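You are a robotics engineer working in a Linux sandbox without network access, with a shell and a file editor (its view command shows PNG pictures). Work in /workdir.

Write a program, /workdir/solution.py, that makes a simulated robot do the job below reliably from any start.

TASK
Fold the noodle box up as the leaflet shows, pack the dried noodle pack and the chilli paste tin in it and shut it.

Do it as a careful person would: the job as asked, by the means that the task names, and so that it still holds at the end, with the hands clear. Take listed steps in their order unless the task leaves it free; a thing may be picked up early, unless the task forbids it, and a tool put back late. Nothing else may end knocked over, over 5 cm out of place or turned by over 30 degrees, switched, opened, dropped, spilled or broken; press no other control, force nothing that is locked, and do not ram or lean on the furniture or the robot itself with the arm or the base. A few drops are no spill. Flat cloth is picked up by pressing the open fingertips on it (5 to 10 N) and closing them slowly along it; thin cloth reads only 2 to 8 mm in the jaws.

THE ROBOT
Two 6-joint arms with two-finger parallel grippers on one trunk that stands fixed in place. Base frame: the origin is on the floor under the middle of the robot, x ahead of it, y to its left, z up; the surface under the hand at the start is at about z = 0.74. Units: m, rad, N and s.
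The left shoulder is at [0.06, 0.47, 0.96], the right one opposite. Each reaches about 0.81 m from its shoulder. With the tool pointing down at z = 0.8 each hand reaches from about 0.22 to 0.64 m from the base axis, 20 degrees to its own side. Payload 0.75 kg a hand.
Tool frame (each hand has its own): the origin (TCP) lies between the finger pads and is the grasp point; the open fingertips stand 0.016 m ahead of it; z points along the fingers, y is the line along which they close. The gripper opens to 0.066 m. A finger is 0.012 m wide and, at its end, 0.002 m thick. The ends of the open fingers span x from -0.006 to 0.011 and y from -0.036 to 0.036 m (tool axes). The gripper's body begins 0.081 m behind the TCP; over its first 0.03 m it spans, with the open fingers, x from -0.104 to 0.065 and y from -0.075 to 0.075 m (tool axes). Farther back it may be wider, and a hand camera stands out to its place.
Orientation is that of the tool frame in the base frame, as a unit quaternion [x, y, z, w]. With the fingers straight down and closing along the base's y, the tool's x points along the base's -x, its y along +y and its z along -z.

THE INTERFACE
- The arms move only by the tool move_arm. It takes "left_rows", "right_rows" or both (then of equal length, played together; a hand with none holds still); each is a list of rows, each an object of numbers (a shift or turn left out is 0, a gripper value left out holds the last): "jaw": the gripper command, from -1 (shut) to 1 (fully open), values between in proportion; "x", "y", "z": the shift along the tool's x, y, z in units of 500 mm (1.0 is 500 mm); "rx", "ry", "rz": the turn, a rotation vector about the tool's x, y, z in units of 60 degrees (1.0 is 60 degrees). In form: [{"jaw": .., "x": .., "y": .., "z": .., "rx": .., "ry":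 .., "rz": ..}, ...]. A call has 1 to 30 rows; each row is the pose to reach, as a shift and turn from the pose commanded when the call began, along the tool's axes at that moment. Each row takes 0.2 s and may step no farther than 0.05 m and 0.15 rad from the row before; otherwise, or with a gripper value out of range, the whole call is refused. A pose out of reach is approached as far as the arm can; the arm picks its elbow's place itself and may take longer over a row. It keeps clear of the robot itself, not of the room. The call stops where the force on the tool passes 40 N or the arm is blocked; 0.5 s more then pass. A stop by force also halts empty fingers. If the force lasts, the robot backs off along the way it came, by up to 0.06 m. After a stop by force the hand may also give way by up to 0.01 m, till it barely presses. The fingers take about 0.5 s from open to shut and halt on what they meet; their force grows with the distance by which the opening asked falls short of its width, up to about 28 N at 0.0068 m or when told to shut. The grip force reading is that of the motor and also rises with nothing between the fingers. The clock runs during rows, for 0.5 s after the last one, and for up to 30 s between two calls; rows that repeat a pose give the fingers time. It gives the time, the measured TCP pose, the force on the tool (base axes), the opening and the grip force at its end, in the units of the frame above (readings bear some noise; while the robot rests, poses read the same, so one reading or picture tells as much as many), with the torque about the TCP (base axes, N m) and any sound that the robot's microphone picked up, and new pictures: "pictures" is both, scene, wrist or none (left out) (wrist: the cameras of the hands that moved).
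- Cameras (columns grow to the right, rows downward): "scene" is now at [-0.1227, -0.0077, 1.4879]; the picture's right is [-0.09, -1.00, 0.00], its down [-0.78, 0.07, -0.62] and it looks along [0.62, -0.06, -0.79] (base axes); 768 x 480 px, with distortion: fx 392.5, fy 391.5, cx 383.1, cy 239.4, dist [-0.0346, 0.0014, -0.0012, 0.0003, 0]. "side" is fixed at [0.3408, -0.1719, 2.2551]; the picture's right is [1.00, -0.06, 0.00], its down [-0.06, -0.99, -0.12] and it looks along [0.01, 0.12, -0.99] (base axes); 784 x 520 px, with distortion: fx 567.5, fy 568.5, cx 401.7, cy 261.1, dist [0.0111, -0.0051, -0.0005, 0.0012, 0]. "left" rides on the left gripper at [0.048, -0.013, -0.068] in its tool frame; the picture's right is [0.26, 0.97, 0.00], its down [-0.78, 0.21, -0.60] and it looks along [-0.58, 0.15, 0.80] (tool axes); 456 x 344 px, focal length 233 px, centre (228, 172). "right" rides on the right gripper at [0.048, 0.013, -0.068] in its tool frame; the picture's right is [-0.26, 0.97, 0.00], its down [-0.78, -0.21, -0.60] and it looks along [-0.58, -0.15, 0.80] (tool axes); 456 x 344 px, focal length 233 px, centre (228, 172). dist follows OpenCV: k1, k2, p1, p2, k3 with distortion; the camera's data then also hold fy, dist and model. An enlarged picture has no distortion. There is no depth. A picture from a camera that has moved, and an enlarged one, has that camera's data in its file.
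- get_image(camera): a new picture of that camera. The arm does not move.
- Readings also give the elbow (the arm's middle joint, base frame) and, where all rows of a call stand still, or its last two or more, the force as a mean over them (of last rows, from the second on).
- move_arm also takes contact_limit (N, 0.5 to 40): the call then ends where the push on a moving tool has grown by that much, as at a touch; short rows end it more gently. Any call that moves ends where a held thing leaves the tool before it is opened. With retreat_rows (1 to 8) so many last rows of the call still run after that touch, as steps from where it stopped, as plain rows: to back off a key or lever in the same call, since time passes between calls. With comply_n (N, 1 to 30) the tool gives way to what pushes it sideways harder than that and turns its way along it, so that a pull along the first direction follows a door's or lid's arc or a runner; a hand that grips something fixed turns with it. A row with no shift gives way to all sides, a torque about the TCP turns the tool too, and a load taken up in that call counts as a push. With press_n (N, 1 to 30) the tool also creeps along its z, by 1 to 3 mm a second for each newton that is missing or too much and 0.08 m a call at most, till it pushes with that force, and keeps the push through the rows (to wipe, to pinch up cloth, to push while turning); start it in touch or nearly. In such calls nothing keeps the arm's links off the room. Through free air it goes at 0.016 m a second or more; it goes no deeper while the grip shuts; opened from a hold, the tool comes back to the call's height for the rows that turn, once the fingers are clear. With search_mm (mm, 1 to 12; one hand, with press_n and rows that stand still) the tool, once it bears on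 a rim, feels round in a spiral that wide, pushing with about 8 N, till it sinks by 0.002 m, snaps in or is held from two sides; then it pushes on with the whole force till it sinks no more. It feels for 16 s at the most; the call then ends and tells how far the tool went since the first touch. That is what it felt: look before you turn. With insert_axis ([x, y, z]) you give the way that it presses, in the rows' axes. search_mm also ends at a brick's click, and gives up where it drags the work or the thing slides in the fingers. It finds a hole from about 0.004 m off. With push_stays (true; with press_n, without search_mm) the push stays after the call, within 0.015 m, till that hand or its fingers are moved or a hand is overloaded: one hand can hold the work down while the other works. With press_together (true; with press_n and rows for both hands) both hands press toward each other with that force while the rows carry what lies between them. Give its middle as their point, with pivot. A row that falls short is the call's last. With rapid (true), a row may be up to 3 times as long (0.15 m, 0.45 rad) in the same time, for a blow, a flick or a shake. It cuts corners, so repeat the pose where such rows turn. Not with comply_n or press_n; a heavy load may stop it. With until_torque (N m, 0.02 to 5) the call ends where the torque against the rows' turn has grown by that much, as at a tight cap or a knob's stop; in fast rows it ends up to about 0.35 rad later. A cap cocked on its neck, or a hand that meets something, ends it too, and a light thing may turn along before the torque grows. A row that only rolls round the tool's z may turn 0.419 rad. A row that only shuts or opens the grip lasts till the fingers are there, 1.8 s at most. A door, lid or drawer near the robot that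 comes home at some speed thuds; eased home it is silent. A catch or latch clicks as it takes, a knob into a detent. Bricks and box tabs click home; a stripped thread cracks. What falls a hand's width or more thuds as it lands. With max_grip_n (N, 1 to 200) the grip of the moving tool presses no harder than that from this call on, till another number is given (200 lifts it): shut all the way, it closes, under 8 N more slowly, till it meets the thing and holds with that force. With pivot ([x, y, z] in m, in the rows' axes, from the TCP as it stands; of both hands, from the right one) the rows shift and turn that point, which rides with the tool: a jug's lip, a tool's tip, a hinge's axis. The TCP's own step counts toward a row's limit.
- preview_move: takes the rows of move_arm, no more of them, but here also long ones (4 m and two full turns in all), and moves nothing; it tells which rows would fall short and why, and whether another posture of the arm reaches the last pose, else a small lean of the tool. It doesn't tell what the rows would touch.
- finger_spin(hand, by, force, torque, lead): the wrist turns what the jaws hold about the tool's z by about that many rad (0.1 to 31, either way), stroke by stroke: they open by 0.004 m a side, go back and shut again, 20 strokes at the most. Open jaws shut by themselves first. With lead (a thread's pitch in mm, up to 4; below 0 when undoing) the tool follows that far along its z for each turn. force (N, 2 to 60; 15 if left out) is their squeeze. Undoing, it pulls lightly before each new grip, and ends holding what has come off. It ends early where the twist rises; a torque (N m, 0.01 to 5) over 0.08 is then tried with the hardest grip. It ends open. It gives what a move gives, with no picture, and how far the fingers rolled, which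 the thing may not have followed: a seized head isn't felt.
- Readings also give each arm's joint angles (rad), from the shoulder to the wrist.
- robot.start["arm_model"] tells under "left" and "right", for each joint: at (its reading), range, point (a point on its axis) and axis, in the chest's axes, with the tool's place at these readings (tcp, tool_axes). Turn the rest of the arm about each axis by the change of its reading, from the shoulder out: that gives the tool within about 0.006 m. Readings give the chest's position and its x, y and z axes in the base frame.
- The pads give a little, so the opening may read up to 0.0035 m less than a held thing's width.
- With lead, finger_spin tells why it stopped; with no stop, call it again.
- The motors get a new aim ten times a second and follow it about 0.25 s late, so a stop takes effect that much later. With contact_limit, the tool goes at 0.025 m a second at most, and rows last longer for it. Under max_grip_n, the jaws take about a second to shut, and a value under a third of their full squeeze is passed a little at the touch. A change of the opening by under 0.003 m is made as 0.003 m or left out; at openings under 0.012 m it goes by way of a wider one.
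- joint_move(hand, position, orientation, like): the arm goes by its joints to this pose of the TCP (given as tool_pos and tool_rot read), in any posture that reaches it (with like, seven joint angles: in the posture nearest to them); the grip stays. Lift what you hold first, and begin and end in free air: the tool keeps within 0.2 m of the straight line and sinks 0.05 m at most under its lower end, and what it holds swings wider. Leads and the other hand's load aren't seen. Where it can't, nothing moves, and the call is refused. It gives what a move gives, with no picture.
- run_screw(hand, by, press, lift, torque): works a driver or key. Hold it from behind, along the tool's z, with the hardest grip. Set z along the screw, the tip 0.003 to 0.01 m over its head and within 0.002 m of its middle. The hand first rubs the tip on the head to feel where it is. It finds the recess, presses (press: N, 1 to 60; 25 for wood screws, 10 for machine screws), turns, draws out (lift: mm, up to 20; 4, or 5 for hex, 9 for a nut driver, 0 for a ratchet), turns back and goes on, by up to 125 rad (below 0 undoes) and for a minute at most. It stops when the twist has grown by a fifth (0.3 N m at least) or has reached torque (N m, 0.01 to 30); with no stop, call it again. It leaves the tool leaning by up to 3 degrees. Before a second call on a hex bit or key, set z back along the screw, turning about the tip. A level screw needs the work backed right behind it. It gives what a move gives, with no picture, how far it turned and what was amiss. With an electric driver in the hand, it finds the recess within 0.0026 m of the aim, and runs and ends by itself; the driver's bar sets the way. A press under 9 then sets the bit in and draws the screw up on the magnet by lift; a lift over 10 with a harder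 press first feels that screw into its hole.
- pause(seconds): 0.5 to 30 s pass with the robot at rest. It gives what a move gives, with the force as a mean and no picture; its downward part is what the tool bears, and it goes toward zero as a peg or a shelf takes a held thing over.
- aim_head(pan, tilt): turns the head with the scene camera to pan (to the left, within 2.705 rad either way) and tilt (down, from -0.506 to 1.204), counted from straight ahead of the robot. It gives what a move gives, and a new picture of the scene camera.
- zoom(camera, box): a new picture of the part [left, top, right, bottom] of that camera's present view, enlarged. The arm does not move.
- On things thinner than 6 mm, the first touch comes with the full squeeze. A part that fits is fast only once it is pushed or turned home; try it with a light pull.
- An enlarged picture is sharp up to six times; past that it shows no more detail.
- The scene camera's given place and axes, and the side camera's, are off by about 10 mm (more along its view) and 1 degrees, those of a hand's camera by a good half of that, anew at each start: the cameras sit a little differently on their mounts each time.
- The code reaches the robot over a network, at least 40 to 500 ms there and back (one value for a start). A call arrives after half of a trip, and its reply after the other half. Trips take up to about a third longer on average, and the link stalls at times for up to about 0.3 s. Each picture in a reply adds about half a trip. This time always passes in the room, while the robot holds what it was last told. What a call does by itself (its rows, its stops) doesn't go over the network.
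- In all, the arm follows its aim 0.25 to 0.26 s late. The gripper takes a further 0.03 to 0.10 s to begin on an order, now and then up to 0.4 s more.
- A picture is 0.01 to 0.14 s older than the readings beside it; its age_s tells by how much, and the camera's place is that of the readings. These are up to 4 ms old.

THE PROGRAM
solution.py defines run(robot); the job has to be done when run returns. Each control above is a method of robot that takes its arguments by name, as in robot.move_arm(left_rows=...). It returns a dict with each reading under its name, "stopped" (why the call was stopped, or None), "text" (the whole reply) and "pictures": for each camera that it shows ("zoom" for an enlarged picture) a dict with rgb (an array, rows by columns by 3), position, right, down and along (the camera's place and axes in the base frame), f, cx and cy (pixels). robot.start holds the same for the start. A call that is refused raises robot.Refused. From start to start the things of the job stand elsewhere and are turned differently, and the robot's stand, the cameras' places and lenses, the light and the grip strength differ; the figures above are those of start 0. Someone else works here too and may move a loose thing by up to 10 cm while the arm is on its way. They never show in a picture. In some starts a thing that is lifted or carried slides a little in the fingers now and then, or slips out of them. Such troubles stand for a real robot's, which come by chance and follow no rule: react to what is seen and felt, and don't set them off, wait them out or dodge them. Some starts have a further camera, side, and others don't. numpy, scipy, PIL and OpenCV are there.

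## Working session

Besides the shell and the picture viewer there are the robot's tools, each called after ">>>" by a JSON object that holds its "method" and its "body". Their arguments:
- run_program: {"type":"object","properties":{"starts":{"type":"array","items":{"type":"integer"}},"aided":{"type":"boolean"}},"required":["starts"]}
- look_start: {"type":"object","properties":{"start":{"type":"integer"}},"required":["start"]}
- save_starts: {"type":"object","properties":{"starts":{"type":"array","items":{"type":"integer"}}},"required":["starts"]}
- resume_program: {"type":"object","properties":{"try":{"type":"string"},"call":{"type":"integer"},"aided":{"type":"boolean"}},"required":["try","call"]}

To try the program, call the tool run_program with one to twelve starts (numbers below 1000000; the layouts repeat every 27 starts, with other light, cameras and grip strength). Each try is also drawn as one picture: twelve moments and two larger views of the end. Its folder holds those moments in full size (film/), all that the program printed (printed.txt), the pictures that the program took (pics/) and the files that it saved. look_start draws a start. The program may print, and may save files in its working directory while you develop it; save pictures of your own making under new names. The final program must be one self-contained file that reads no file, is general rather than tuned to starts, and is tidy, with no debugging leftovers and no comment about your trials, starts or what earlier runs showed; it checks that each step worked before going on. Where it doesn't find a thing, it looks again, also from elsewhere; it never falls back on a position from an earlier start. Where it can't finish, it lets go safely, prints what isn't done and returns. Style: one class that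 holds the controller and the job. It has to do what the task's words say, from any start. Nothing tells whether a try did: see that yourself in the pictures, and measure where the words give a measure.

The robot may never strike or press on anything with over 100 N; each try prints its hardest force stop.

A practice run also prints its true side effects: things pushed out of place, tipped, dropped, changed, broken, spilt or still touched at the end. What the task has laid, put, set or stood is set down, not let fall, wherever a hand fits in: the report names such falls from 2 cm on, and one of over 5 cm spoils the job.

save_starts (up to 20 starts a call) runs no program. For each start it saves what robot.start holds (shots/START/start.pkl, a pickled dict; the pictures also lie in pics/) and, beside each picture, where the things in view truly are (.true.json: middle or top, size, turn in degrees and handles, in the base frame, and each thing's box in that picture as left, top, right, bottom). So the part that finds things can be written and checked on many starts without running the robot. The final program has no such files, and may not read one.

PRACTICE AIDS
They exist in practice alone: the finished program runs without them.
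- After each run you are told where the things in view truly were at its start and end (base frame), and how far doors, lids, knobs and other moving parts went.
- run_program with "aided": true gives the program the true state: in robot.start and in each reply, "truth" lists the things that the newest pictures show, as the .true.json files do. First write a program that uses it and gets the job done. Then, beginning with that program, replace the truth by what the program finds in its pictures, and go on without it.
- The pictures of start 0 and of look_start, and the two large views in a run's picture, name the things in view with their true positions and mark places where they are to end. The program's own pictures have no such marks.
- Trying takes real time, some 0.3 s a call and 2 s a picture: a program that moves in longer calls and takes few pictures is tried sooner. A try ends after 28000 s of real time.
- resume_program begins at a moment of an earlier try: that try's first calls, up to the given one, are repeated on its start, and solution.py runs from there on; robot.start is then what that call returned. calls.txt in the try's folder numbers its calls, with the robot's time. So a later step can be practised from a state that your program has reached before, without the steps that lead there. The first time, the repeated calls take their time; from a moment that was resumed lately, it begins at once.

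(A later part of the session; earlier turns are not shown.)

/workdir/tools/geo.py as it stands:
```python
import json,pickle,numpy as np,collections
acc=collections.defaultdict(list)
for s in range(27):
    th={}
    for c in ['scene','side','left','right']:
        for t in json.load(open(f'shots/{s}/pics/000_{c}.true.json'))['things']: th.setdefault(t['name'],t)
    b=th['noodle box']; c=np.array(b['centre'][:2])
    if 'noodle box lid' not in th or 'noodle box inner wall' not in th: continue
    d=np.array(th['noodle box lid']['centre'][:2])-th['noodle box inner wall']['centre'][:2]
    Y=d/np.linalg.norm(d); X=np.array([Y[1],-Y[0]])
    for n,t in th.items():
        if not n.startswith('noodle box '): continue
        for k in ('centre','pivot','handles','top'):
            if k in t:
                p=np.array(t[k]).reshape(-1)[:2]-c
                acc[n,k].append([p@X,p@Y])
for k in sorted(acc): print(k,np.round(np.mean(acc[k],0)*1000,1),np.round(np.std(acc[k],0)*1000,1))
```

```bash
cd /workdir && cat dev/fold.py
```

```text
    # ------------------------------------------------------------ folding
    def take_sides(self):
        """The hand next to the blank's front works the front, the other one the lid."""
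        self.mirror = 1 if np.cos(self.box[2]) < 0 else -1
        self.front_hand, self.back_hand = HANDS[::self.mirror]

    def finger_offset(self, axes, gap, toward):
        """From the middle of the fingertips to the lowest pad corner of the finger that lies toward (x, y)."""
        side = np.sign(axes[:, 1] @ self.frame() @ [*toward, 0])
        return axes @ [np.clip(-axes[2, 0] * 10, -1, 1) * 5.5, side * gap / 2, 0] * MM

    def finger(self, point, axes, gap=OPEN, toward=(0, 0), push=(0, 0, 0), **more):
        """A waypoint for one finger at a point of the box's frame, the jaws gap mm apart."""
        return dict(at=self.at(*point) - self.finger_offset(axes, gap, toward), axes=axes, jaw=2 * gap / OPEN - 1,
                    push=self.frame() @ push, **more)

    def finger_place(self, hand, gap=OPEN, toward=(0, 0)):
        tip, axes = self.pose(hand)
        return self.local(tip + self.finger_offset(axes, gap, toward))

    def reaching(self, hand, point, spin=None):
        """An attitude for this point, leant outward as far as the arm's reach asks."""
        out = (point - shoulder(hand))[:2]
        heading = np.arctan2(out[1], out[0]) / DEG
        tilt = np.arcsin(np.clip((np.linalg.norm(out) - 0.53) / 0.216, 0, 0.75)) / DEG
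        return attitude(heading, tilt, heading if spin is None else spin)

    def rise(self, hand, height=0.13):
        tip = self.aim[hand][0]
        return dict(at=[tip[0], tip[1], max(tip[2], TABLE_Z + height)], push=[0, 0, 0])

    def drag_blank(self, goal):
        """Presses both hands on the flat blank and slides it to the goal (x, y, turn)."""
        spots = {}
        for hand, y in ((self.front_hand, -115), (self.back_hand, 165)):
            spots[hand] = min(((x, y) for x in range(-60, 61, 20)), key=lambda p: abs(self.at(*p)[0] - 0.38))
        axes = {h: self.reaching(h, self.at(*spots[h]) + [0.03, 0, 0]) for h in HANDS}
        self.move({h: [dict(at=self.at(*spots[h], 70), axes=axes[h], jaw=-1), dict(at=self.at(*spots[h], 10)),
                       dict(at=self.at(*spots[h], 2), push=[0, 0, -5], rows=3)] for h in HANDS})
        held = {h: self.local(self.pose(h)[0]) for h in HANDS}
        turn = wrap(goal[2] - self.box[2])
        change = np.array([*(goal - self.box)[:2], turn])
        count = int(max(np.linalg.norm(self.at(*held[h], goal) - self.at(*held[h])) for h in HANDS) / 0.008) + 2
        extra = {h: np.zeros(3) for h in HANDS}
        ways = {}
        for hand in HANDS:
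            track = np.array([self.at(*held[hand], self.box + change * s) for s in np.linspace(0, 1, count + 1)])
            ways[hand] = [dict(at=b, push=1.3 * unit(b - a + 1e-9) + [0, 0, -5]) for a, b in zip(track, track[1:])]
        self.move(ways)
        for _ in range(4):
            miss = {h: (self.at(*held[h], goal) - self.pose(h)[0]) * [1, 1, 0] for h in HANDS}
            if max(np.linalg.norm(m) for m in miss.values()) < 0.005:
                break
            for hand in HANDS:
                extra[hand] += 0.8 * miss[hand]
            self.move({h: [dict(at=self.at(*held[h], goal) + extra[h], rows=3)] for h in HANDS})
        self.box = np.array(goal)
        self.move({h: [dict(at=self.pose(h)[0], push=[0, 0, -2], rows=2),
                       dict(at=self.pose(h)[0] + 0.01 * UP, push=[0, 0, 0], rows=2),
                       dict(at=self.pose(h)[0] + 0.1 * UP)] for h in HANDS})

    def hold_down(self, hand, x, y, gap=OPEN, force=13, lean=42):
        """Pins the blank to the table with both fingertips of a hand."""
        axes = self.tool(270, 0, -lean) if hand == self.back_hand else self.tool(90, 0, lean)
        self.move({hand: [self.finger((x, y, 90), axes, gap), self.finger((x, y, 10), axes, gap),
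                          self.finger((x, y, 2), axes, gap, push=(0, 0, -4), rows=3)]})
        self.move({hand: [self.finger(self.finger_place(hand), axes, gap, push=(0, 0, -force), rows=3, ease=0)]})

    def let_up(self, hand):
        tip = self.pose(hand)[0]
        self.move({hand: [dict(at=tip, push=[0, 0, -1], rows=3), dict(at=tip + 0.01 * UP, push=[0, 0, 0], rows=2),
                          dict(at=tip + 0.1 * UP)]})

    def slacken(self, hand):
        """Aims at where the hand is, so that its joints rest in their friction and press on nothing."""
        self.aim[hand], self.slack[hand], self.push[hand] = self.pose(hand), np.zeros(6), np.zeros(3)

    def prise(self, hand, edge, out, axes, length, top, stay=False):
        """Raises a flat flap's edge by a finger pad's friction, so far that its crease takes a set.

        The soft waist joint alone brings the finger to the edge and pushes, which keeps it level.
        The finger is turned so that its lowest corner leads, which meets the edge square.
        A first nip leaves the edge a little off the table, so that the pad gets below it at the second."""
        edge, out = np.array([*edge, 0.0]), np.array([*out, 0.0])
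        arm = (self.at(*edge) - shoulder(hand)) * [1, 1, 0]
        across = unit(np.cross(UP, arm)) @ self.frame()
        inward, outside = -np.sign(across @ out), 6 / abs(across @ out)
        before = edge - inward * outside * across
        axes = max((axes @ rot_z(turn * DEG) for turn in (-18, 18)), key=lambda a: abs(a[2, 1]))

        def finger(point, **more):
            return self.finger(point, axes, toward=out[:2], **more)

        def swung(start, height, lead=1.0, **more):
            turn = rot_z(inward * (outside + lead * LIFT_LEAD) * MM / np.linalg.norm(arm))
            arc = self.frame() @ (height * UP + (np.sqrt(length ** 2 - height ** 2) - length) * out) * MM
            return dict(at=shoulder(hand) + turn @ (start[0] - shoulder(hand)) + arc, axes=turn @ start[1], **more)

        def nip():
            self.move({hand: [finger(before + 10 * UP), finger(before + 4 * UP, rows=2),
                              finger(before, push=(0, 0, -3), rows=4)]})
            self.slacken(hand)
            start = self.aim[hand]
            self.move({hand: [dict(rows=3, ease=0), swung(start, 0, rows=10, ease=0), dict(rows=2, ease=0)]})
            self.move({hand: [swung(start, 1, rows=10, ease=0.05), swung(start, 8, rows=8)]})
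            self.note(hand, out, 'off')
            return start

        self.move({hand: [finger(before + 90 * UP)]})
        start = nip()
        self.move({hand: [swung(start, 3, -0.4, rows=8)]})
        start = nip()
        self.move({hand: [swung(start, h, rows=2) for h in np.linspace(11, top, 8)]})
        held_back = -inward * (self.pose(hand)[0] - self.aim[hand][0]) @ self.frame() @ across / MM
        self.note(hand, out, f'up {held_back:.1f}')
        if stay and held_back > 0.25 * LIFT_LEAD:
            return True
        self.move({hand: [swung(start, 0.7 * top, 0.3, rows=4), finger(edge + 0.5 * top * UP + 12 * out, rows=4),
                          finger(edge + 90 * UP + 12 * out)]})
        self.note(hand, out, 'left')
        return held_back > 0.25 * LIFT_LEAD

    def fold_over(self, hand, crease, out, axes, length, to_angle, dwell=0):
        """Gets a finger under a prised flap, carries it round its crease to an angle and follows it back."""
        crease, out = np.array([*crease, 1.0]), np.array([*out, 0.0])

        def finger(angle, reach, **more):
            point = crease + reach * (np.cos(angle * DEG) * out + np.sin(angle * DEG) * UP)
            return self.finger(point + 3 * UP * max(angle - 90, 0) / 90, axes, toward=out[:2], **more)

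        radius = length - 17
        up = [finger(a, np.interp(a, (5, 60), (length - 12, radius)), rows=2) for a in np.linspace(5, 60, 6)]
        over = [finger(a, radius, rows=2) for a in np.linspace(72, to_angle - 8, 6)]
        outside = finger(4, length + 14)
        self.move({hand: [dict(outside, at=outside['at'] + 0.085 * UP), outside, dict(rows=2)]})
        self.move({hand: up + over + [dict(rows=2)]})
        aim = to_angle - 8
        for _ in range(4):
            place = self.finger_place(hand, toward=out[:2]) - crease
            short = to_angle - np.arctan2(place[2], place @ out) / DEG
            self.note(hand, out, f'over {to_angle - short:.0f}')
            if short < 2.5:
                break
            aim += min(0.8 * short, 12)
            self.move({hand: [finger(aim, radius, rows=3), dict(rows=2)]})
        if dwell:
            self.call('pause', seconds=dwell)
            self.note(hand, out, 'dwelt')
        self.move({hand: over[::-1] + [finger(70, radius + 45)]})
        self.note(hand, out, 'back')

    def side_attitude(self, side):
        for lean in range(12, 46):
            axes = self.tool(90, -9 * side, lean)
            if inverse(self.front_hand, self.at(135 * side, -25), axes)[1] < 0.568:
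                break
        return axes

    def within_reach(self, hand, tip, axes, reach=0.572):
        """An attitude leant outward as far as need be for the arm to reach this point without straightening."""
        across = unit(np.cross(tip - shoulder(hand), UP))
        for lean in np.arange(0, 40) * DEG:
            if inverse(hand, tip, rot(across, lean) @ axes)[1] < reach:
                break
        return rot(across, lean) @ axes

    def fold_ear(self, side, end, wall=87):
        """Pinches an ear from above and turns it round its crease, past square, so that it stays folded in."""
        hand = self.front_hand if end < 0 else self.back_hand
        radius, furthest = (29, 148) if end < 0 else (22, 150)

        def pinch(angle, gap=0, z=44, aside=0.0, **more):
            tip = self.at(side * (91 + aside - radius * np.sin(angle * DEG)),
                          end * (58.8 + radius * np.cos(angle * DEG)), z)
            axes = self.within_reach(hand, tip, self.tool(180 + end * side * (angle - 90)))
            return dict(at=tip, axes=axes, jaw=2 * gap / OPEN - 1, **more)

        aside = 44 / np.tan(wall * DEG)
        self.move({hand: [pinch(0, 44, 100, aside + 2), pinch(0, 44, aside=aside + 2, rows=4),
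                          pinch(0, aside=aside, rows=4)]})
        self.move({hand: [pinch(0, rows=2)] + [pinch(a) for a in np.linspace(0, furthest, 14)[1:]]})
        self.call('pause', seconds=6)
        self.note(hand, None, 'turned')
        self.move({hand: [pinch(a) for a in np.linspace(furthest, 85, 7)[1:]] +
                   [pinch(85, 24, rows=4), pinch(85, 24, 100, rows=4)]})
        self.note(hand, None, 'ear')

    def raise_front(self, x=-5):
        """Prises the inner wall, breaks the wall top's crease so that it will roll over, and pulls the front wall up."""
        hand = self.front_hand
        if not self.prise(hand, (x - 5, -191.7), (0, -1), self.tool(180, -10, 9), 100, 20, True):
            return False

        def chain(wall, top, inner, along):
            angles = np.cumsum([wall, top, inner]) * DEG
            return np.array([x, -61.2 - np.cos(angles) @ [62, 8, along], 1 + np.sin(angles) @ [62, 8, along]])

        def bend(wall, top, inner, below, lean, force, gap=OPEN, **more):
            return self.finger(chain(wall, top, inner, 60.5 - below), self.tool(180, -10, lean), gap, (0, -1),
                               push=(0, force, -force / 5), **more)

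        def pinch(wall, slope, lean, force=0.0, **more):
            return self.finger(chain(wall, slope - wall, 0, 28) + 2 * UP, self.tool(180, -10, lean), more.pop('gap', 0),
                               push=(0, 0, -force), **more)

        for way in ((7, 9, 9, 1, 2, 2.5), (8, 12, 12, 2, -4, 2.6), (7, 17, 16, 3, -8, 2.8), (6, 30, 16, 4, -10, 2.2),
                    (5, 45, 16, 7, -10, 1.6, 55), (3, 60, 15, 11, -10, 1.5, 40), (2, 75, 14, 15, -10, 1.5, 24)):
            self.move({hand: [bend(*way, rows=4)]})
            self.note(hand, (0, -1), 'crease')
        self.move({hand: [bend(0, 65, 10, 30, -10, 1, 24, rows=4), pinch(0, 84, -4, 1, rows=4), dict(rows=2)]})
        self.call('pause', seconds=6)
        self.note(hand, None, 'pinched')
        self.move({hand: [pinch(a, np.interp(a, (0, 50), (86, 112)), np.interp(a, (0, 50), (-4, -18)), rows=2)
                          for a in np.linspace(10, 80, 8)]})
        self.call('pause', seconds=8)
        self.note(hand, None, 'pulled')
        self.move({hand: [pinch(65, 104, -12, rows=3), pinch(48, 95, -4, rows=3), pinch(48, 95, -4, gap=30, rows=4),
                          self.finger((x, -105, 135), self.tool(180, -10, 0), 30)]})
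        self.note(hand, None, 'free')
        return True

    def roll_front(self, x=0):
        """Sweeps the inner wall over with one finger while the other stands the front wall up; then squeezes it home."""
        hand = self.front_hand

        def jaws(outer, inner, **more):
            span = np.subtract(inner, outer)
            return self.finger((x, *outer), self.tool(180, -10, np.arctan2(span[1], span[0]) / DEG),
                               np.linalg.norm(span), (0, -1), **more)

        def rolled(top, inner, lean, force, **more):
            angles = np.array([top, top + inner]) * DEG
            point = np.array([np.sin(angles) @ [8, 50] - 59.2, 63 + np.cos(angles) @ [8, 50]])
            return jaws((-61, point[1] - (point[0] + 61) * np.tan(lean * DEG)), point, push=(0, 0, -force), **more)

        self.move({hand: [jaws((-186, 110), (-136, 141)), jaws((-188, 45), (-138, 76)), dict(rows=2)]})
        for y in (-110, -75, -61):
            self.move({hand: [jaws((y, 45), (y + 50, 76), rows=5)]})
            self.note(hand, (0, -1), 'sweep')
        self.move({hand: [rolled(*way, rows=4) for way in ((78, 14, 24, 1), (92, 18, 18, 1.5), (101, 30, 12, 2),
                                                          (102, 45, 5, 2), (101, 57, 0, 1.5))]})
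        self.note(hand, (0, 1), self.tab())
        for way in ((92, 73, 5, 0), (82, 88, 9, 0)):
            self.move({hand: [rolled(*way, rows=4)]})
            self.note(hand, (0, 1), self.tab())

    def wall_grip(self, tilt=0.0, force=0.0, gap=0.0, z=8, **more):
        """A waypoint for the front hand on the rolled wall, the tray tipped by tilt about its front edge."""
        lift = rot_x(tilt * DEG) @ [0, 5, z]
        return self.finger(lift + [0, -62, 0], self.tool(180, -10, 1 + tilt), gap, push=(0, 0, -force), **more)

    def fold_tongue(self):
        """Tips the tray so that a finger gets under the tongue, pinches the tongue and folds it past square."""
        front, hand = self.front_hand, self.back_hand

        def pinch(wall, slope, gap=0.0, back=0.0, **more):
            y, z = (np.array([61.2, 1]) + 181 * np.array([np.cos(wall * DEG), np.sin(wall * DEG)]) +
                    9 * np.array([np.cos(slope * DEG), np.sin(slope * DEG)]))
            return self.finger((0, y + back, z + 2), self.tool(180, 0, slope - 90), gap, (0, 1), **more)

        self.move({front: [self.wall_grip(gap=40, z=110), self.wall_grip(gap=40, rows=6), self.wall_grip(rows=4)],
                   hand: [pinch(30, 45, 50, 70), pinch(0, 45, 50, 40)]})
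        for tilt in (5, 10):
            self.move({front: [self.wall_grip(tilt, rows=5), dict(rows=2)]})
            self.note(front, None, f'tilt {self.height("tongue")} '+self.tab())
        self.move({hand: [pinch(0, 45, 50, rows=6), dict(rows=2)]})
        self.note(hand, (0, 1), 'under')
        self.move({front: [self.wall_grip(rows=6), self.wall_grip(force=8, rows=3)]})
        self.note(hand, (0, 1), 'lowered')
        self.move({hand: [pinch(0, 45, rows=6), dict(rows=2)]})
        self.note(hand, (0, 1), 'pinched')
        for a in (70, 95, 120):
            self.move({hand: [pinch(0, b, rows=2) for b in (a - 16, a - 8, a)]})
            self.note(hand, (0, 1), 'turn')
        self.call('pause', seconds=7)
        self.move({hand: [pinch(a, 120 - a / 4, rows=2) for a in np.linspace(5, 38, 6)]})
        self.note(hand, (0, 1), 'lifted')
        self.move({hand: [pinch(28, 102, rows=3), pinch(19, 92, rows=3), pinch(19, 92, 20, -0, rows=3), dict(rows=2)]})
        self.move({hand: [self.rise(hand, 0.16)]})
        self.note(hand, (0, 1), 'free')

    def raise_back(self, x=52):
        """Gets a finger under the lid beside the tongue and stands the back wall and the lid up."""
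        hand = self.back_hand

        def under(angle, radius, **more):
            point = (x, 61.2 + radius * np.cos(angle * DEG), 6 + (radius - 5) * np.sin(angle * DEG))
            return self.finger(point, self.tool(180, 0, np.interp(angle, (10, 70), (-45, -25))), 50, (0, 1), **more)

        self.move({hand: [under(20, 235), under(0, 215), under(0, 168, rows=5)]})
        self.note(hand, (0, 1), 'under')
        for a in (30, 60, 95):
            self.move({hand: [under(b, 166, rows=2) for b in np.linspace(a - 25, a, 3)]})
            self.note(hand, (0, 1), 'up')
        self.call('pause', seconds=6)
        self.move({hand: [under(a, 166, rows=2) for a in (80, 65, 50, 42)] + [under(46, 230)]})
        self.note(hand, (0, 1), 'free')

    def on_lid(self, wall, lid, radius=75, **more):
        """A waypoint for the back hand's shut fingers on the outside of the lid."""
        angles = np.array([wall, wall + lid, wall + lid - 90]) * DEG
        point = (0, 61.2 + np.cos(angles) @ [64.2, radius, 2.5], 1 + np.sin(angles) @ [64.2, radius, 2.5])
        return self.finger(point, self.tool(180, 0, -50), 10, (0, 1), **more)

    def guide(self, y, z, force=0.0, **more):
        """A waypoint at which one finger backs the front wall and the other stands over the slot's outer rim."""
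        axes = self.frame() @ rot_z(8.5 * DEG) @ self.frame().T @ self.tool(270, 24, 16)
        gap = 30
        corner = axes @ [5.5, np.sign(axes[2, 1]) * gap / 2, 0] * MM
        return dict(at=self.at(0, y, z) - corner, axes=axes, jaw=2 * gap / OPEN - 1, push=self.frame() @ [0, force, 0], **more)
```

```bash
cd /workdir && cat dev/devx.py; cat tools/mk.sh; cat tools/dry.py; cat tools/sheet.py; cat tmp/e.py
```

```text
import pickle
np.set_printoptions(precision=4,suppress=True,linewidth=170)
NAMES={'side-':'left side','side+':'right side','front ear-':'left front ear','front ear+':'right front ear','back ear-':'left back ear','back ear+':'right back ear','front':'front wall','top':'wall top','inner':'inner wall','back':'back wall','lid':'lid','tongue':'lid tongue'}
SHORT={'side-':'S-','side+':'S+','front ear-':'F-','front ear+':'F+','back ear-':'B-','back ear+':'B+','front':'FW','top':'WT','inner':'IW','back':'BW','lid':'LID','tongue':'TG'}
class Dev(NoodleBoxJob):
    def __init__(s,robot):
        s.truth={}; s.log=[]; s.n=0; s.T=np.zeros(3); s.cams=dict(robot.start.get('pictures') or {})
        for t in robot.start.get('truth') or []: s.truth[t['name']]=t
        super().__init__(robot)
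    def call(s,control,**a):
        r=super().call(control,**a); s.n+=1
        for t in r.get('truth') or []: s.truth[t['name']]=t
        for l in r.get('text','').split('\n'):
            if l and 'left the tool' not in l and not l.startswith(('clock','left_','right_','chest','head pan','stops so','left joints allow','right joints allow')) and 'times; it has' not in l: print('   TXT',s.n,l[:160])
        return r
    def true_box(s):
        b=s.truth['noodle box']; c=np.array(b['centre'][:2]); yaw=b['yaw']*DEG
        t=s.truth
        if 'noodle box left side' in t and 'noodle box right side' in t:
            d=np.array(t['noodle box right side']['pivot'])-t['noodle box left side']['pivot']; y2=np.arctan2(d[1],d[0])
            if abs(wrap(y2-yaw))<0.8*DEG: yaw+=np.clip(wrap(y2-yaw),-.5*DEG,.5*DEG)
        return np.array([*c,yaw])
    def align(s):
        t=s.true_box(); a=wrap(s.box[2]-t[2]); s.T=np.array([*(s.box[:2]-rot_z(a)[:2,:2]@t[:2]),a]); print('box vs truth',(s.box-t)[:2]*1000,a/DEG)
    def fix(s):
        t=s.true_box(); s.box=np.array([*(rot_z(s.T[2])[:2,:2]@t[:2]+s.T[:2]),t[2]+s.T[2]])
    def now(s,n):
        if s.mirror<0: n=n.translate(str.maketrans('+-','-+'))
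        return s.truth.get('noodle box '+NAMES[n],{}).get('now',0)
    def angles(s):
        old=s.__dict__.setdefault('old',{}); o=[]
        for k,v in SHORT.items():
            a=s.now(k)
            if abs(a-old.get(k,0))>1.2: o.append(f"{v}={a:.{int(abs(a)<5)}f}"); old[k]=a
        return ' '.join(o)
    def height(s,n):
        ang={k:s.now(k) for k in NAMES}; T={}
        for m,(par,pt,ax,_) in PANELS.items():
            if par is None: T[m]=(np.eye(3),np.zeros(3)); continue
            R=rot(ax,ang[m]*DEG); c=np.array([*pt,1.0]); Rp,tp=T[par]; T[m]=(Rp@R,Rp@(c-R@c)+tp)
        p={'side+':(153,0,0),'side-':(-153,0,0),'inner':(0,-191.7,0),'tongue':(0,268.3,0),'lid':(0,242.5,0)}[n]
        return T[n][0]@p+T[n][1]
    def note(s,hand,out,tag):
        if not s.truth or getattr(s,"quiet",0): return
        p=s.finger_place(hand,s.reading[hand+'_grip_width']*1000,(0,0) if out is None else out[:2])
        b=s.truth['noodle box']; k=s.box; s.fix(); t=s.box; s.box=k; d=s.loc(np.array([*t[:2],TABLE_Z]))
        print(f"[{s.n}] {tag} {hand[0]} {p[0]:.1f} {p[1]:.1f} {p[2]:.1f} |box {d[0]:.0f} {d[1]:.0f} {wrap(t[2]-k[2])/DEG:.1f}"+(f" tilt {b['tilt']}" if b['tilt'] else ''),s.angles(),'F',*[f"{np.linalg.norm(s.reading[h+'_contact_force']):.0f}" for h in HANDS])
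    def tab(s):
        a=np.cumsum([s.now(k) for k in ('front','top','inner')])*DEG; L=[62.1,7.9,62.8]
        return f"tab {-61.2-np.cos(a)@L:.1f} {1+np.sin(a)@L:.1f} ({s.now('front')} {s.now('top')} {s.now('inner')}) g {s.reading[s.front_hand+'_grip_width']*1000:.1f} {s.reading[s.front_hand+'_grasp_force']}"
    def loc(s,p): return s.local(p)
    def st(s,tag='',hands=HANDS):
        o=f"[{s.n}] {tag}"
        for h in hands:
            p=s.pose(h)[0]; f=lambda v:' '.join(f'{x:.1f}' for x in v)
            o+=f" |{h[0]} {f(s.loc(p))} e {f(s.loc(p)-s.loc(s.aim[h][0]))} F {' '.join(f'{x:.0f}' for x in s.frame().T@s.reading[h+'_contact_force'])}"
        if s.truth:
            b=s.truth['noodle box']; k=s.box; s.fix(); t=s.box; s.box=k; d=s.loc(np.array([*t[:2],TABLE_Z]))
            o+=f" |box {d[0]:.0f} {d[1]:.0f} {wrap(t[2]-k[2])/DEG:.1f}"+(f" tilt {b['tilt']}" if b['tilt'] else '')+' '+s.angles()
        print(o)
    def att(s,heading,tilt,spin): return rot_z(s.box[2])@attitude(heading,tilt,spin)
    def vec(s,*v): return s.frame()@np.array(v,float)
    def snap(s,p=None,r=0.2): return s.look_at(s.at(0,0,30) if p is None else p,r)
    def side(s,X=None,w=0.2):
        p=View(s.cams['side']); X=s.at(0,0,30) if X is None else X; c=p.project(X); z=(X-p.origin)@p.axes[:,2]
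        H,W=p.rgb.shape[:2]; w=min(max(w/z*p.focal[0],W/12),W/2); h=w*H/W; c=np.clip(c,[w,h],[W-w,H-h])
        return s.call('zoom',camera='side',box=[int(c[0]-w),int(c[1]-h),int(c[0]+w),int(c[1]+h)])
    def save(s,name):
        d={k:v for k,v in s.__dict__.items() if k not in ('robot','reading','log')}
        import copy
        d['scene']=copy.copy(s.scene); d['scene'].rgb=np.zeros(s.scene.rgb.shape[:2]+(0,)); d['scene'].smooth=None; d['scene']=d['scene'].__dict__
        d['cams']={c:{k:(np.zeros(v.shape[:2]+(0,)) if k=='rgb' else v) for k,v in p.items()} for c,p in s.cams.items() if c=='side'}
        pickle.dump(d,open(f'state_{name}.pkl','wb')); print('SAVED',name,'call',s.n)
    def load(s,blob):
        import base64
        d=pickle.loads(base64.b64decode(blob)); sc=d.pop('scene'); d.pop('old',0); s.__dict__.update(d); s.scene=View.__new__(View); s.scene.__dict__.update(sc)
        for c in s.cams.values(): c['rgb']=np.zeros(c['rgb'].shape[:2]+(3,),np.uint8)
#!/bin/bash
# mk.sh [state.pkl] < experiment
cd /workdir; cat dev/core.py dev/fold.py dev/devx.py > solution.py
if [ -n "$1" ]; then echo "BLOB='$(base64 -w0 $1)'" >> solution.py; fi
cat - >> solution.py; python3 -m py_compile solution.py
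"""dry.py state.pkl : plays solution.py on an ideal robot and reports reach and clearance."""
import traceback,sys,pickle,importlib.util; sys.path.insert(0,'/workdir/dev')
from geo import *
sp=importlib.util.spec_from_file_location('sol','/workdir/solution.py'); M=importlib.util.module_from_spec(sp); sp.loader.exec_module(M)
st=pickle.load(open(sys.argv[1],'rb'))
class Fake:
    def __init__(s):
        s.P={h:st['sent'][h] for h in HANDS}; s.jaw=dict(st['jaw']); s.n=st['n']; s.start=s.rep(); s.last=''
    def rep(s):
        r={'stopped':None,'text':'','clock':0}
        for h,(t,R) in s.P.items():
            r[h+'_tool_pos']=t-R@TIP; r[h+'_tool_rot']=Rotation.from_matrix(R).as_quat(); r[h+'_contact_force']=np.zeros(3); r[h+'_grip_width']=(s.jaw[h]+1)*0.033; r[h+'_grasp_force']=0
        return r
    def check(s):
        A={h:arm(h,*s.P[h],s.jaw[h]) for h in HANDS}; g=gap(A['left'],A['right']); o={}
        if g[0]<0.02: o['arms']=(g[0],f'{g[0]*1000:.0f} {g[1]}/{g[2]}')
        for h in HANDS:
            l=limits(h,*s.P[h]); p=plate(A[h]); w=low(A[h])
            if l: o[h]=(0,' '.join(l))
            if p[0]<0.012: o[h+' plate']=(p[0],f'{p[0]*1000:.0f} {p[1]}')
            if w[0]<0.005: o[h+' table']=(w[0],f'{w[0]*1000:.0f} {w[1]}')
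        return o
    def move_arm(s,left_rows=None,right_rows=None,**k):
        s.n+=1; S=dict(s.P); R={'left':left_rows,'right':right_rows}; W={}
        for i in range(len(left_rows or right_rows)):
            for h,rows in R.items():
                if rows:
                    r=rows[i]; t,A=S[h]; B=A@from_vector(np.array([r['rx'],r['ry'],r['rz']])*60*DEG)
                    s.P[h]=(t-A@TIP+A@[r['x'],r['y'],r['z']]*0.5+B@TIP,B); s.jaw[h]=r['jaw']
            for a,b in s.check().items():
                if a not in W or b[0]<=W[a][0]: W[a]=b
        t='; '.join(f'{a}: {b[1]}' for a,b in W.items())
        if t and t!=s.last: print('!!',s.n,[f.name for f in traceback.extract_stack() if f.filename.endswith('solution.py')][1:-3][-2:],t)
        s.last=t
        return s.rep()
    def joint_move(s,hand,position,orientation,like=None):
        s.n+=1; R=Rotation.from_quat(orientation).as_matrix(); s.P[hand]=(np.array(position)+R@TIP,R); o=s.check()
        if o: print('!! jump',s.n,o)
        return s.rep()
    def pause(s,**k): s.n+=1; return s.rep()
    def get_image(s,**k): s.n+=1; return s.rep()
M.Dev.snap=M.Dev.side=lambda *a,**k:None
if '-v' not in sys.argv: M.print=lambda *a,**k:None
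M.Dev.save=lambda *a:None
M.Dev.fix=lambda *a:None
M.Dev.pose=lambda s,h:s.aim[h] if h in s.aim else s.read_pose(h)
M.LIFT_LEAD=-1e-6
M.run(Fake())
import sys,glob,cv2,numpy as np,os
# sheet.py [run] [cols] [width] [first] [last] [pattern]
a=sys.argv[1:]
run=sorted(glob.glob('/workdir/runs/*'))[-1] if not a or a[0]=='-' else glob.glob(f'/workdir/runs/{a[0]}*')[0]
cols=int(a[1]) if len(a)>1 else 3; W=int(a[2]) if len(a)>2 else 520
lo=int(a[3]) if len(a)>3 else 1; hi=int(a[4]) if len(a)>4 else 9999; pat=a[5] if len(a)>5 else ''
F=[f for f in sorted(glob.glob(run+'/pics/*.png')) if lo<=int(os.path.basename(f).split('_')[0])<=hi and pat in f]
I=[]
for f in F:
    im=cv2.imread(f); im=(255*(im/255.)**0.75).astype(np.uint8)
    H=W*5//8; k=min(W/im.shape[1],H/im.shape[0]); r=cv2.resize(im,None,fx=k,fy=k,interpolation=cv2.INTER_AREA)
    o=np.zeros((H,W,3),np.uint8); o[:r.shape[0],:r.shape[1]]=r[:H,:W]
    cv2.putText(o,os.path.basename(f)[:-4],(4,16),0,0.5,(0,255,255),1); I.append(o)
while len(I)%cols: I.append(I[0]*0)
cv2.imwrite('/workdir/tmp/sheet.jpg',np.vstack([np.hstack(I[i:i+cols]) for i in range(0,len(I),cols)]),[1,88]); print(run,len(F))
def tg(s):
    a=np.cumsum([s.now(k) for k in ('back','lid','tongue')])*DEG; L=[64.2,117.1,25.8]
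    return f"tip {61.2+np.cos(a)@L:.1f} {1+np.sin(a)@L:.1f} slot {-61.2-62.1*np.cos(s.now('front')*DEG)+4:.1f} ({s.now('back')} {s.now('lid')} {s.now('tongue')})"
def run(robot):
    s=Dev(robot); s.load(BLOB); s.fix()
    A,B=s.front_hand,s.back_hand

    s.move({A:[s.guide(-80,58,rows=2),s.guide(-80,73,rows=2),s.guide(-70,73,rows=2),s.guide(-58,68,0.8,rows=5),dict(rows=2)],B:[s.on_lid(90,71,78,rows=4)]}); s.note(A,None,tg(s))
    s.move({B:[s.on_lid(90,l,78,rows=3) for l in (75,79,83,87)]}); s.note(B,None,tg(s))
    s.move({A:[s.guide(-90,68,rows=4)]}); s.fix()
    for f in (0,2,4,6,8):
        s.move({B:[s.on_lid(90,86,98,rows=4),s.on_lid(90,90,98,push=(0,0,-f),rows=4),dict(rows=3)]}); s.note(B,(0,1),f'{f} '+tg(s))
        s.move({B:[s.on_lid(90,88,98,rows=3),s.on_lid(90,81,98,rows=3),dict(rows=5)]}); s.note(B,(0,1),'   rel '+tg(s))
    s.move({B:[s.rise(B,0.18)]}); s.call('pause',seconds=20); s.note(B,(0,1),'   rel '+tg(s))
    s.snap(); s.save('shut')
```

```bash
cd /workdir && for r in 024 029 038 042 045 046 047 048; do echo "=== $r"; awk '/^BLOB/{f=1;next} f' runs/${r}_start6/solution.py; done; ls runs | tail -5; cat dev/geo.py
```

```text
=== 024
def run(robot):
    s=Dev(robot); s.load(BLOB); s.fix()
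    A,B=s.front_hand,s.back_hand
    s.drag_blank(np.array([0.415,0.08,np.pi])); s.st('dragged'); s.fix(); s.save('placed')
    s.hold_down(B,0,92); s.st('hold'); s.fix()
    for side in (-1,1):
        s.raise_side(side); s.st('side'); s.fix(); s.snap()
    s.save('sides')
    for side in (1,-1):
        s.fold_ear(side,-1); s.st('ear'); s.fix(); s.snap()
    s.save('fears')
=== 029
def run(robot):
    s=Dev(robot); s.load(BLOB); s.fix()
    A,B=s.front_hand,s.back_hand
    s.move({A:[s.finger((161,-100,100),s.side_attitude(1),toward=(1,0))]})
    s.hold_down(B,-18,-22,20,14); s.st('hold'); s.fix()
    for side in (1,-1):
        if side<0:
            s.move({A:[s.finger((100,-170,120),s.side_attitude(1)),s.finger((-100,-170,120),s.side_attitude(-1))]})
        for k in range(3):
            ok=s.prise(A,(153*side,-30),(side,0),s.side_attitude(side),62,32); s.fix()
            if ok or s.now('side+' if side>0 else 'side-')>8: break
        else: return
    s.let_up(B); s.hold_down(B,0,92); s.fix(); s.save('prised')
    for side in (-1,1):
        s.fold_over(A,(91*side,-30),(side,0),s.side_attitude(side),62,168); s.fix()
    s.snap(); s.save('sides')
    for side in (1,-1):
        s.fold_ear(side,-1); s.st('ear'); s.fix(); s.snap()
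    s.save('fears')
=== 038
def run(robot):
    s=Dev(robot); s.load(BLOB); s.fix()
    A,B=s.front_hand,s.back_hand
    s.quiet=1
    for side in (-1,1):
        s.fold_over(A,(91*side,-30),(side,0),s.side_attitude(side),62,145,10); s.fix()
    for side in (1,-1):
        s.fold_ear(side,-1); s.fix()
    s.let_up(B); s.fix()
    s.drag_blank(np.array([s.box[0],0.0,np.pi])); s.fix()
    s.hold_down(A,0,-92); s.fix()
    for side in (1,-1):
        s.fold_ear(side,1); s.fix()
    s.let_up(A); s.move({A:[s.finger((-10,-200,120),s.tool(180,-12,9),toward=(0,-1))]})
    s.hold_down(B,0,45,30,13,45); s.fix(); s.quiet=0; s.save("held")
    for k in range(4):
        if s.crease_roll(): break
        s.fix()
    else: return
    s.fix(); s.save('raised')
    s.roll_front()
    s.snap(); s.save('rolled')
=== 042
def run(robot):
    s=Dev(robot); s.load(BLOB); s.fix()
    A,B=s.front_hand,s.back_hand
    for k in range(4):
        if s.raise_front(): break
        s.fix()
    else: return
    s.fix(); s.save('raised')
    s.roll_front(); s.st()
    s.snap(); s.save('rolled')
    s.move({A:[s.finger((0,-57,15),s.tool(180,-10,1),40,rows=4),dict(rows=2),s.rise(A)]}); s.st(); s.snap(); s.save('free')
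=== 045
def run(robot):
    s=Dev(robot); s.load(BLOB); s.fix()
    A,B=s.front_hand,s.back_hand
    s.roll_front(); s.save('rolled')
    for g,z,l in ((13,15,9),(13,13,5),(10,12,3),(10,10,1),(9,10,1),(8,9,1),(7,8,1),(10,8,1),(11,7,1),(12,6,1),(15,6,1),(20,6,1)):
        s.move({A:[s.finger((0,-57.5,z),s.tool(180,-10,l),g,push=(0,0,-1),rows=4),dict(rows=2)]}); s.note(A,None,f'{g} '+s.tab())
    s.move({A:[s.finger((0,-57,12),s.tool(180,-10,1),30,rows=4),dict(rows=2),s.rise(A)]}); s.st(s.tab()); s.snap(); s.save('free')
=== 046
def run(robot):
    s=Dev(robot); s.load(BLOB); s.fix()
    A,B=s.front_hand,s.back_hand
    s.let_up(B); s.fix()
    s.fold_tongue(); s.snap(s.at(0,100,30),0.25); s.save('tongue')
=== 047
def put(s,hand,name,where,grip,axes_pick,axes_put,z):
    t=s.truth[name]; p=np.array([*t['centre'][:2],TABLE_Z+z*MM])
    s.move({hand:[s.rise(hand,0.2),dict(at=p+0.2*UP,axes=axes_pick,jaw=1),dict(at=p+0.04*UP),dict(at=p,rows=5),dict(rows=2)]}); s.st('at')
    s.move({hand:[dict(jaw=-1,rows=6)]},max_grip_n=grip); print('grip',s.reading[hand+'_grip_width'],s.reading[hand+'_grasp_force'])
    s.move({hand:[dict(at=p+0.03*UP,rows=3),dict(at=p+0.16*UP)]},pictures='wrist'); s.st('up'); print(s.truth[name])
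    q=s.at(*where,z+2)
    s.move({hand:([dict(at=p+0.21*UP),dict(at=s.at(0,170,215),axes=axes_put)] if hand==s.back_hand else [])+[dict(at=q+0.11*UP,axes=axes_put),dict(at=q+0.08*UP),dict(at=q+0.02*UP,rows=5),dict(rows=2)]}); s.st('over')
    s.move({hand:[dict(at=q,push=[0,0,-2],rows=5),dict(rows=2)]}); s.st('down')
    w=s.reading[hand+'_grip_width']*1000+9
    s.move({hand:[dict(jaw=2*w/OPEN-1,rows=3),dict(at=q+0.02*UP,push=[0,0,0],rows=3),dict(at=q+0.11*UP)]+([dict(at=s.at(0,170,215))] if hand==s.back_hand else [])},max_grip_n=200); s.st('off'); t=s.truth[name]; print(s.local(np.array(t['centre'])),t)
def run(robot):
    s=Dev(robot); s.load(BLOB); s.fix()
    A,B=s.front_hand,s.back_hand
    s.move({A:[s.wall_grip(force=8,rows=3)]})
    s.raise_back(); s.fix(); s.save('back')
    s.move({A:[s.wall_grip(rows=3),s.wall_grip(gap=40,rows=3),s.wall_grip(gap=40,z=120)],B:[dict(at=s.park_pose(B)[0],axes=s.park_pose(B)[1])]}); s.fix()
    yaw=s.truth['dried noodle pack']['yaw']
    put(s,A,'dried noodle pack',(0,29),15,attitude(yaw,27,yaw),s.tool(180,-27,0),6)
    s.move({A:[dict(at=s.park_pose(A)[0],axes=s.park_pose(A)[1])]})
    put(s,B,'chilli paste tin',(20,-23),15,attitude(90,20,90),s.tool(270,0,-20)@rot_y(0),6)
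    s.snap(); s.fix(); s.save('packed')
=== 048
def tg(s):
    a=np.cumsum([s.now(k) for k in ('back','lid','tongue')])*DEG; L=[64.2,117.1,25.8]
    return f"tip {61.2+np.cos(a)@L:.1f} {1+np.sin(a)@L:.1f} slot {-61.2-62.1*np.cos(s.now('front')*DEG)+4:.1f} ({s.now('back')} {s.now('lid')} {s.now('tongue')})"
def run(robot):
    s=Dev(robot); s.load(BLOB); s.fix()
    A,B=s.front_hand,s.back_hand
    ax=s.guide(0,0)['axes']; print('closing axis',s.frame().T@ax[:,1]*30)
    s.move({A:[s.guide(-100,130),s.guide(-80,58),s.guide(-63,58,rows=4)],B:[s.on_lid(45,0,190),s.on_lid(30,0,160),s.on_lid(30,0,105)]})
    s.move({B:[s.on_lid(a,0,100,rows=2) for a in (45,60,75,88)]}); s.note(B,None,tg(s))
    for l in (15,30,45,60,71):
        s.move({B:[s.on_lid(90,l,np.interp(l,(0,70),(95,78)),rows=4)]}); s.note(B,None,tg(s))
    s.snap(s.at(0,-50,70),0.1); s.save('half')
    s.move({A:[s.guide(-80,58,rows=2),s.guide(-80,73,rows=2),s.guide(-70,73,rows=2),s.guide(-58,68,1.5,rows=5),dict(rows=2)]}); s.note(A,None,tg(s))
    s.snap(s.at(0,-50,70),0.1); s.call('get_image',camera=A)
    for l in (75,79,83,87):
        s.move({B:[s.on_lid(90,l,78,rows=3),dict(rows=2)]}); s.note(B,None,tg(s))
    s.move({A:[s.guide(-90,68,rows=4)]}); s.note(A,None,tg(s))
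    s.move({B:[s.on_lid(90,90,78,push=(0,0,-3),rows=3),dict(rows=2)]}); s.note(B,None,tg(s))
    s.move({B:[s.on_lid(90,90,78,push=(0,0,-10),rows=3),dict(rows=2)]}); s.note(B,None,tg(s))
    s.move({B:[s.on_lid(90,88,78,rows=3),s.on_lid(90,40,78,rows=6),s.on_lid(90,40,150)]}); s.note(B,None,tg(s))
    s.snap(); s.save('shut')
045_start6
046_start6
047_start6
048_start6
049_start6
"""Offline clearance model of the arms, and a drawing tool."""
import sys; sys.path.insert(0,'/workdir/dev')
from core import *
from scipy.spatial import ConvexHull
import itertools
def bx(x,y,z): return np.array(list(itertools.product(x,y,z)),float)
def ring(r,z,n=8): return np.array([[r*np.cos(a),r*np.sin(a),z] for a in (np.arange(n)+.5)*2*np.pi/n])
class Part:
    def __init__(s,name,v):
        s.name=name; s.v=np.array(v,float)*MM; h=ConvexHull(s.v); s.eq=np.unique(h.equations.round(6),axis=0); s.tri=h.simplices; s.n=h.equations[:,:3]
        e={tuple(sorted(p)) for t in h.simplices for p in itertools.combinations(t,2)}
        s.p=np.vstack([s.v]+[np.linspace(s.v[a],s.v[b],2+int(np.linalg.norm(s.v[a]-s.v[b])/0.012))[1:-1] for a,b in e])
        s.c=s.v.mean(0); s.r=np.linalg.norm(s.v-s.c,axis=1).max()
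def finger(k): return Part('finger',np.vstack([bx((-3,8),(0,2*k),[0]),bx((-22,20),(8*k,25*k),[-57]),bx((-28,28),(8*k,26*k),[-70]),bx((-20,20),(8*k,26*k),[-92])]))
F={1:finger(1),-1:finger(-1)}
BODY=[Part('rail',bx((-24,24),(-76,76),(-92,-118))),Part('motor',bx((-40,18),(-24,24),(-102,-152))),Part('d405',np.vstack([bx([-40],(-24,24),(-128,-152)),bx([-64],(-26,26),(-128,-157)),bx([-104],(-26,26),(-110,-140))])),Part('wrist',np.vstack([ring(36,-150),ring(36,-235)]))]
CAM={h:Part('cam',bx((42,65),(-13*SIDE[h]-12,-13*SIDE[h]+12),(-88,-111))) for h in HANDS}
FORE=[Part('fore',np.vstack([ring(32,10),ring(52,-50),ring(52,-110)])),Part('fore2',np.vstack([ring(35,-110),ring(35,-320)]))]
PLATE=Part('plate',bx((-300,180),(-600,600),(600,830)))
def arm(hand,tip,axes,jaw):
    q,st=inverse(hand,tip,axes); o=tip-axes@[TIP[0],0,0]; g=(jaw+1)*0.0165
    P=[(F[k],o+axes[:,1]*g*k,axes) for k in (1,-1)]+[(p,o,axes) for p in BODY+[CAM[hand]]]
    m=-SIDE[hand]; up=rot_z(m*q[0])@rot_y(q[1]); fore=up@rot_y(q[2]-np.pi/2)@rot_y(np.pi/2); w=tip-axes@WRIST_TO_TIP
    return P+[(p,w,fore) for p in FORE]
def sd(A,pts):
    p,o,R=A; l=(pts-o)@R; return (l@p.eq[:,:3].T+p.eq[:,3]).max(1).min()
def gap(As,Bs):
    best=(0.2,'','')
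    for A in As:
        for B in Bs:
            if np.linalg.norm(A[1]+A[2]@A[0].c-B[1]-B[2]@B[0].c)-A[0].r-B[0].r>best[0]: continue
            d=min(sd(A,B[0].p@B[2].T+B[1]),sd(B,A[0].p@A[2].T+A[1]))
            if d<best[0]: best=(d,A[0].name,B[0].name)
    return best
def low(As): return min(((A[0].v@A[2].T+A[1])[:,2].min()-TABLE_Z,A[0].name) for A in As if A[0].name!='finger')
def plate(As): return min((sd((PLATE,np.zeros(3),np.eye(3)),A[0].p@A[2].T+A[1]),A[0].name) for A in As)
def frames(ang):
    T={}
    for n,(par,pt,ax,_) in PANELS.items():
        if par is None: T[n]=(np.eye(3),np.zeros(3)); continue
        R=rot(ax,ang.get(n,0)*DEG); c=np.array([*pt,1.0]); Rp,tp=T[par]; T[n]=(Rp@R,Rp@(c-R@c)+tp)
    return T
PP={n:Part(n,[(x,y,z) for x,y in v[3] for z in (0,2)]) for n,v in PANELS.items()}
def boxparts(box,ang):
    Rb=rot_z(box[2]); ob=np.array([box[0],box[1],TABLE_Z])
    return [(PP[n],ob+Rb@t*MM,Rb@R) for n,(R,t) in frames(ang).items()]
def limits(hand,tip,axes):
    q,st=inverse(hand,tip,axes); o=[]
    if st>0.592: o.append(f'stretch {st:.3f}')
    if q[1]>1.2: o.append(f'q2 {q[1]:.2f}')
    if q[4]<0.2: o.append(f'q5 {q[4]:.2f}')
    if q[4]>2.15: o.append(f'q5 {q[4]:.2f}')
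    if abs(q[5])>3.0: o.append(f'q6 {q[5]:.2f}')
    if abs(q[3])>2.2: o.append(f'q4 {q[3]:.2f}')
    return o
def draw(parts,centre,az,el,size=420,span=0.5,label=''):
    d=-np.array([np.cos(el*DEG)*np.cos(az*DEG),np.cos(el*DEG)*np.sin(az*DEG),np.sin(el*DEG)]); r=unit(np.cross(d,UP)); u=np.cross(d,r)
    im=np.full((size,size,3),235,np.uint8); Z=np.full((size,size),9.0); yy,xx=np.mgrid[:size,:size]
    for (p,o,R),col in parts:
        W=p.v@R.T+o-centre; V=np.stack([W@r,W@u],1)/span*size+size/2; D=W@d
        for t,n in zip(p.tri,p.n@R.T):
            if n@d>-1e-4: continue
            m=np.zeros((size,size),np.uint8); cv2.fillConvexPoly(m,np.round(V[t]).astype(np.int32),1); k=m>0
            if not k.any(): continue
            try: c=np.linalg.solve(np.c_[V[t],np.ones(3)],D[t])
            except Exception: continue
            z=np.clip(c[0]*xx[k]+c[1]*yy[k]+c[2],D[t].min(),D[t].max()); ok=z<Z[k]; iy,ix=yy[k][ok],xx[k][ok]; Z[iy,ix]=z[ok]
            im[iy,ix]=np.array(col)*(0.55+0.45*abs(n@unit(-d+0.6*r-0.7*u)))
    cv2.putText(im,label,(4,14),0,0.45,(0,0,160)); return im
def scene(box,ang,hands):
    P=[(b,(110,170,215)) for b in boxparts(box,ang)]
    for h,a in hands.items(): P+=[(x,(200,130,110) if h=='left' else (110,190,120)) for x in arm(h,*a)]
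    return P
```

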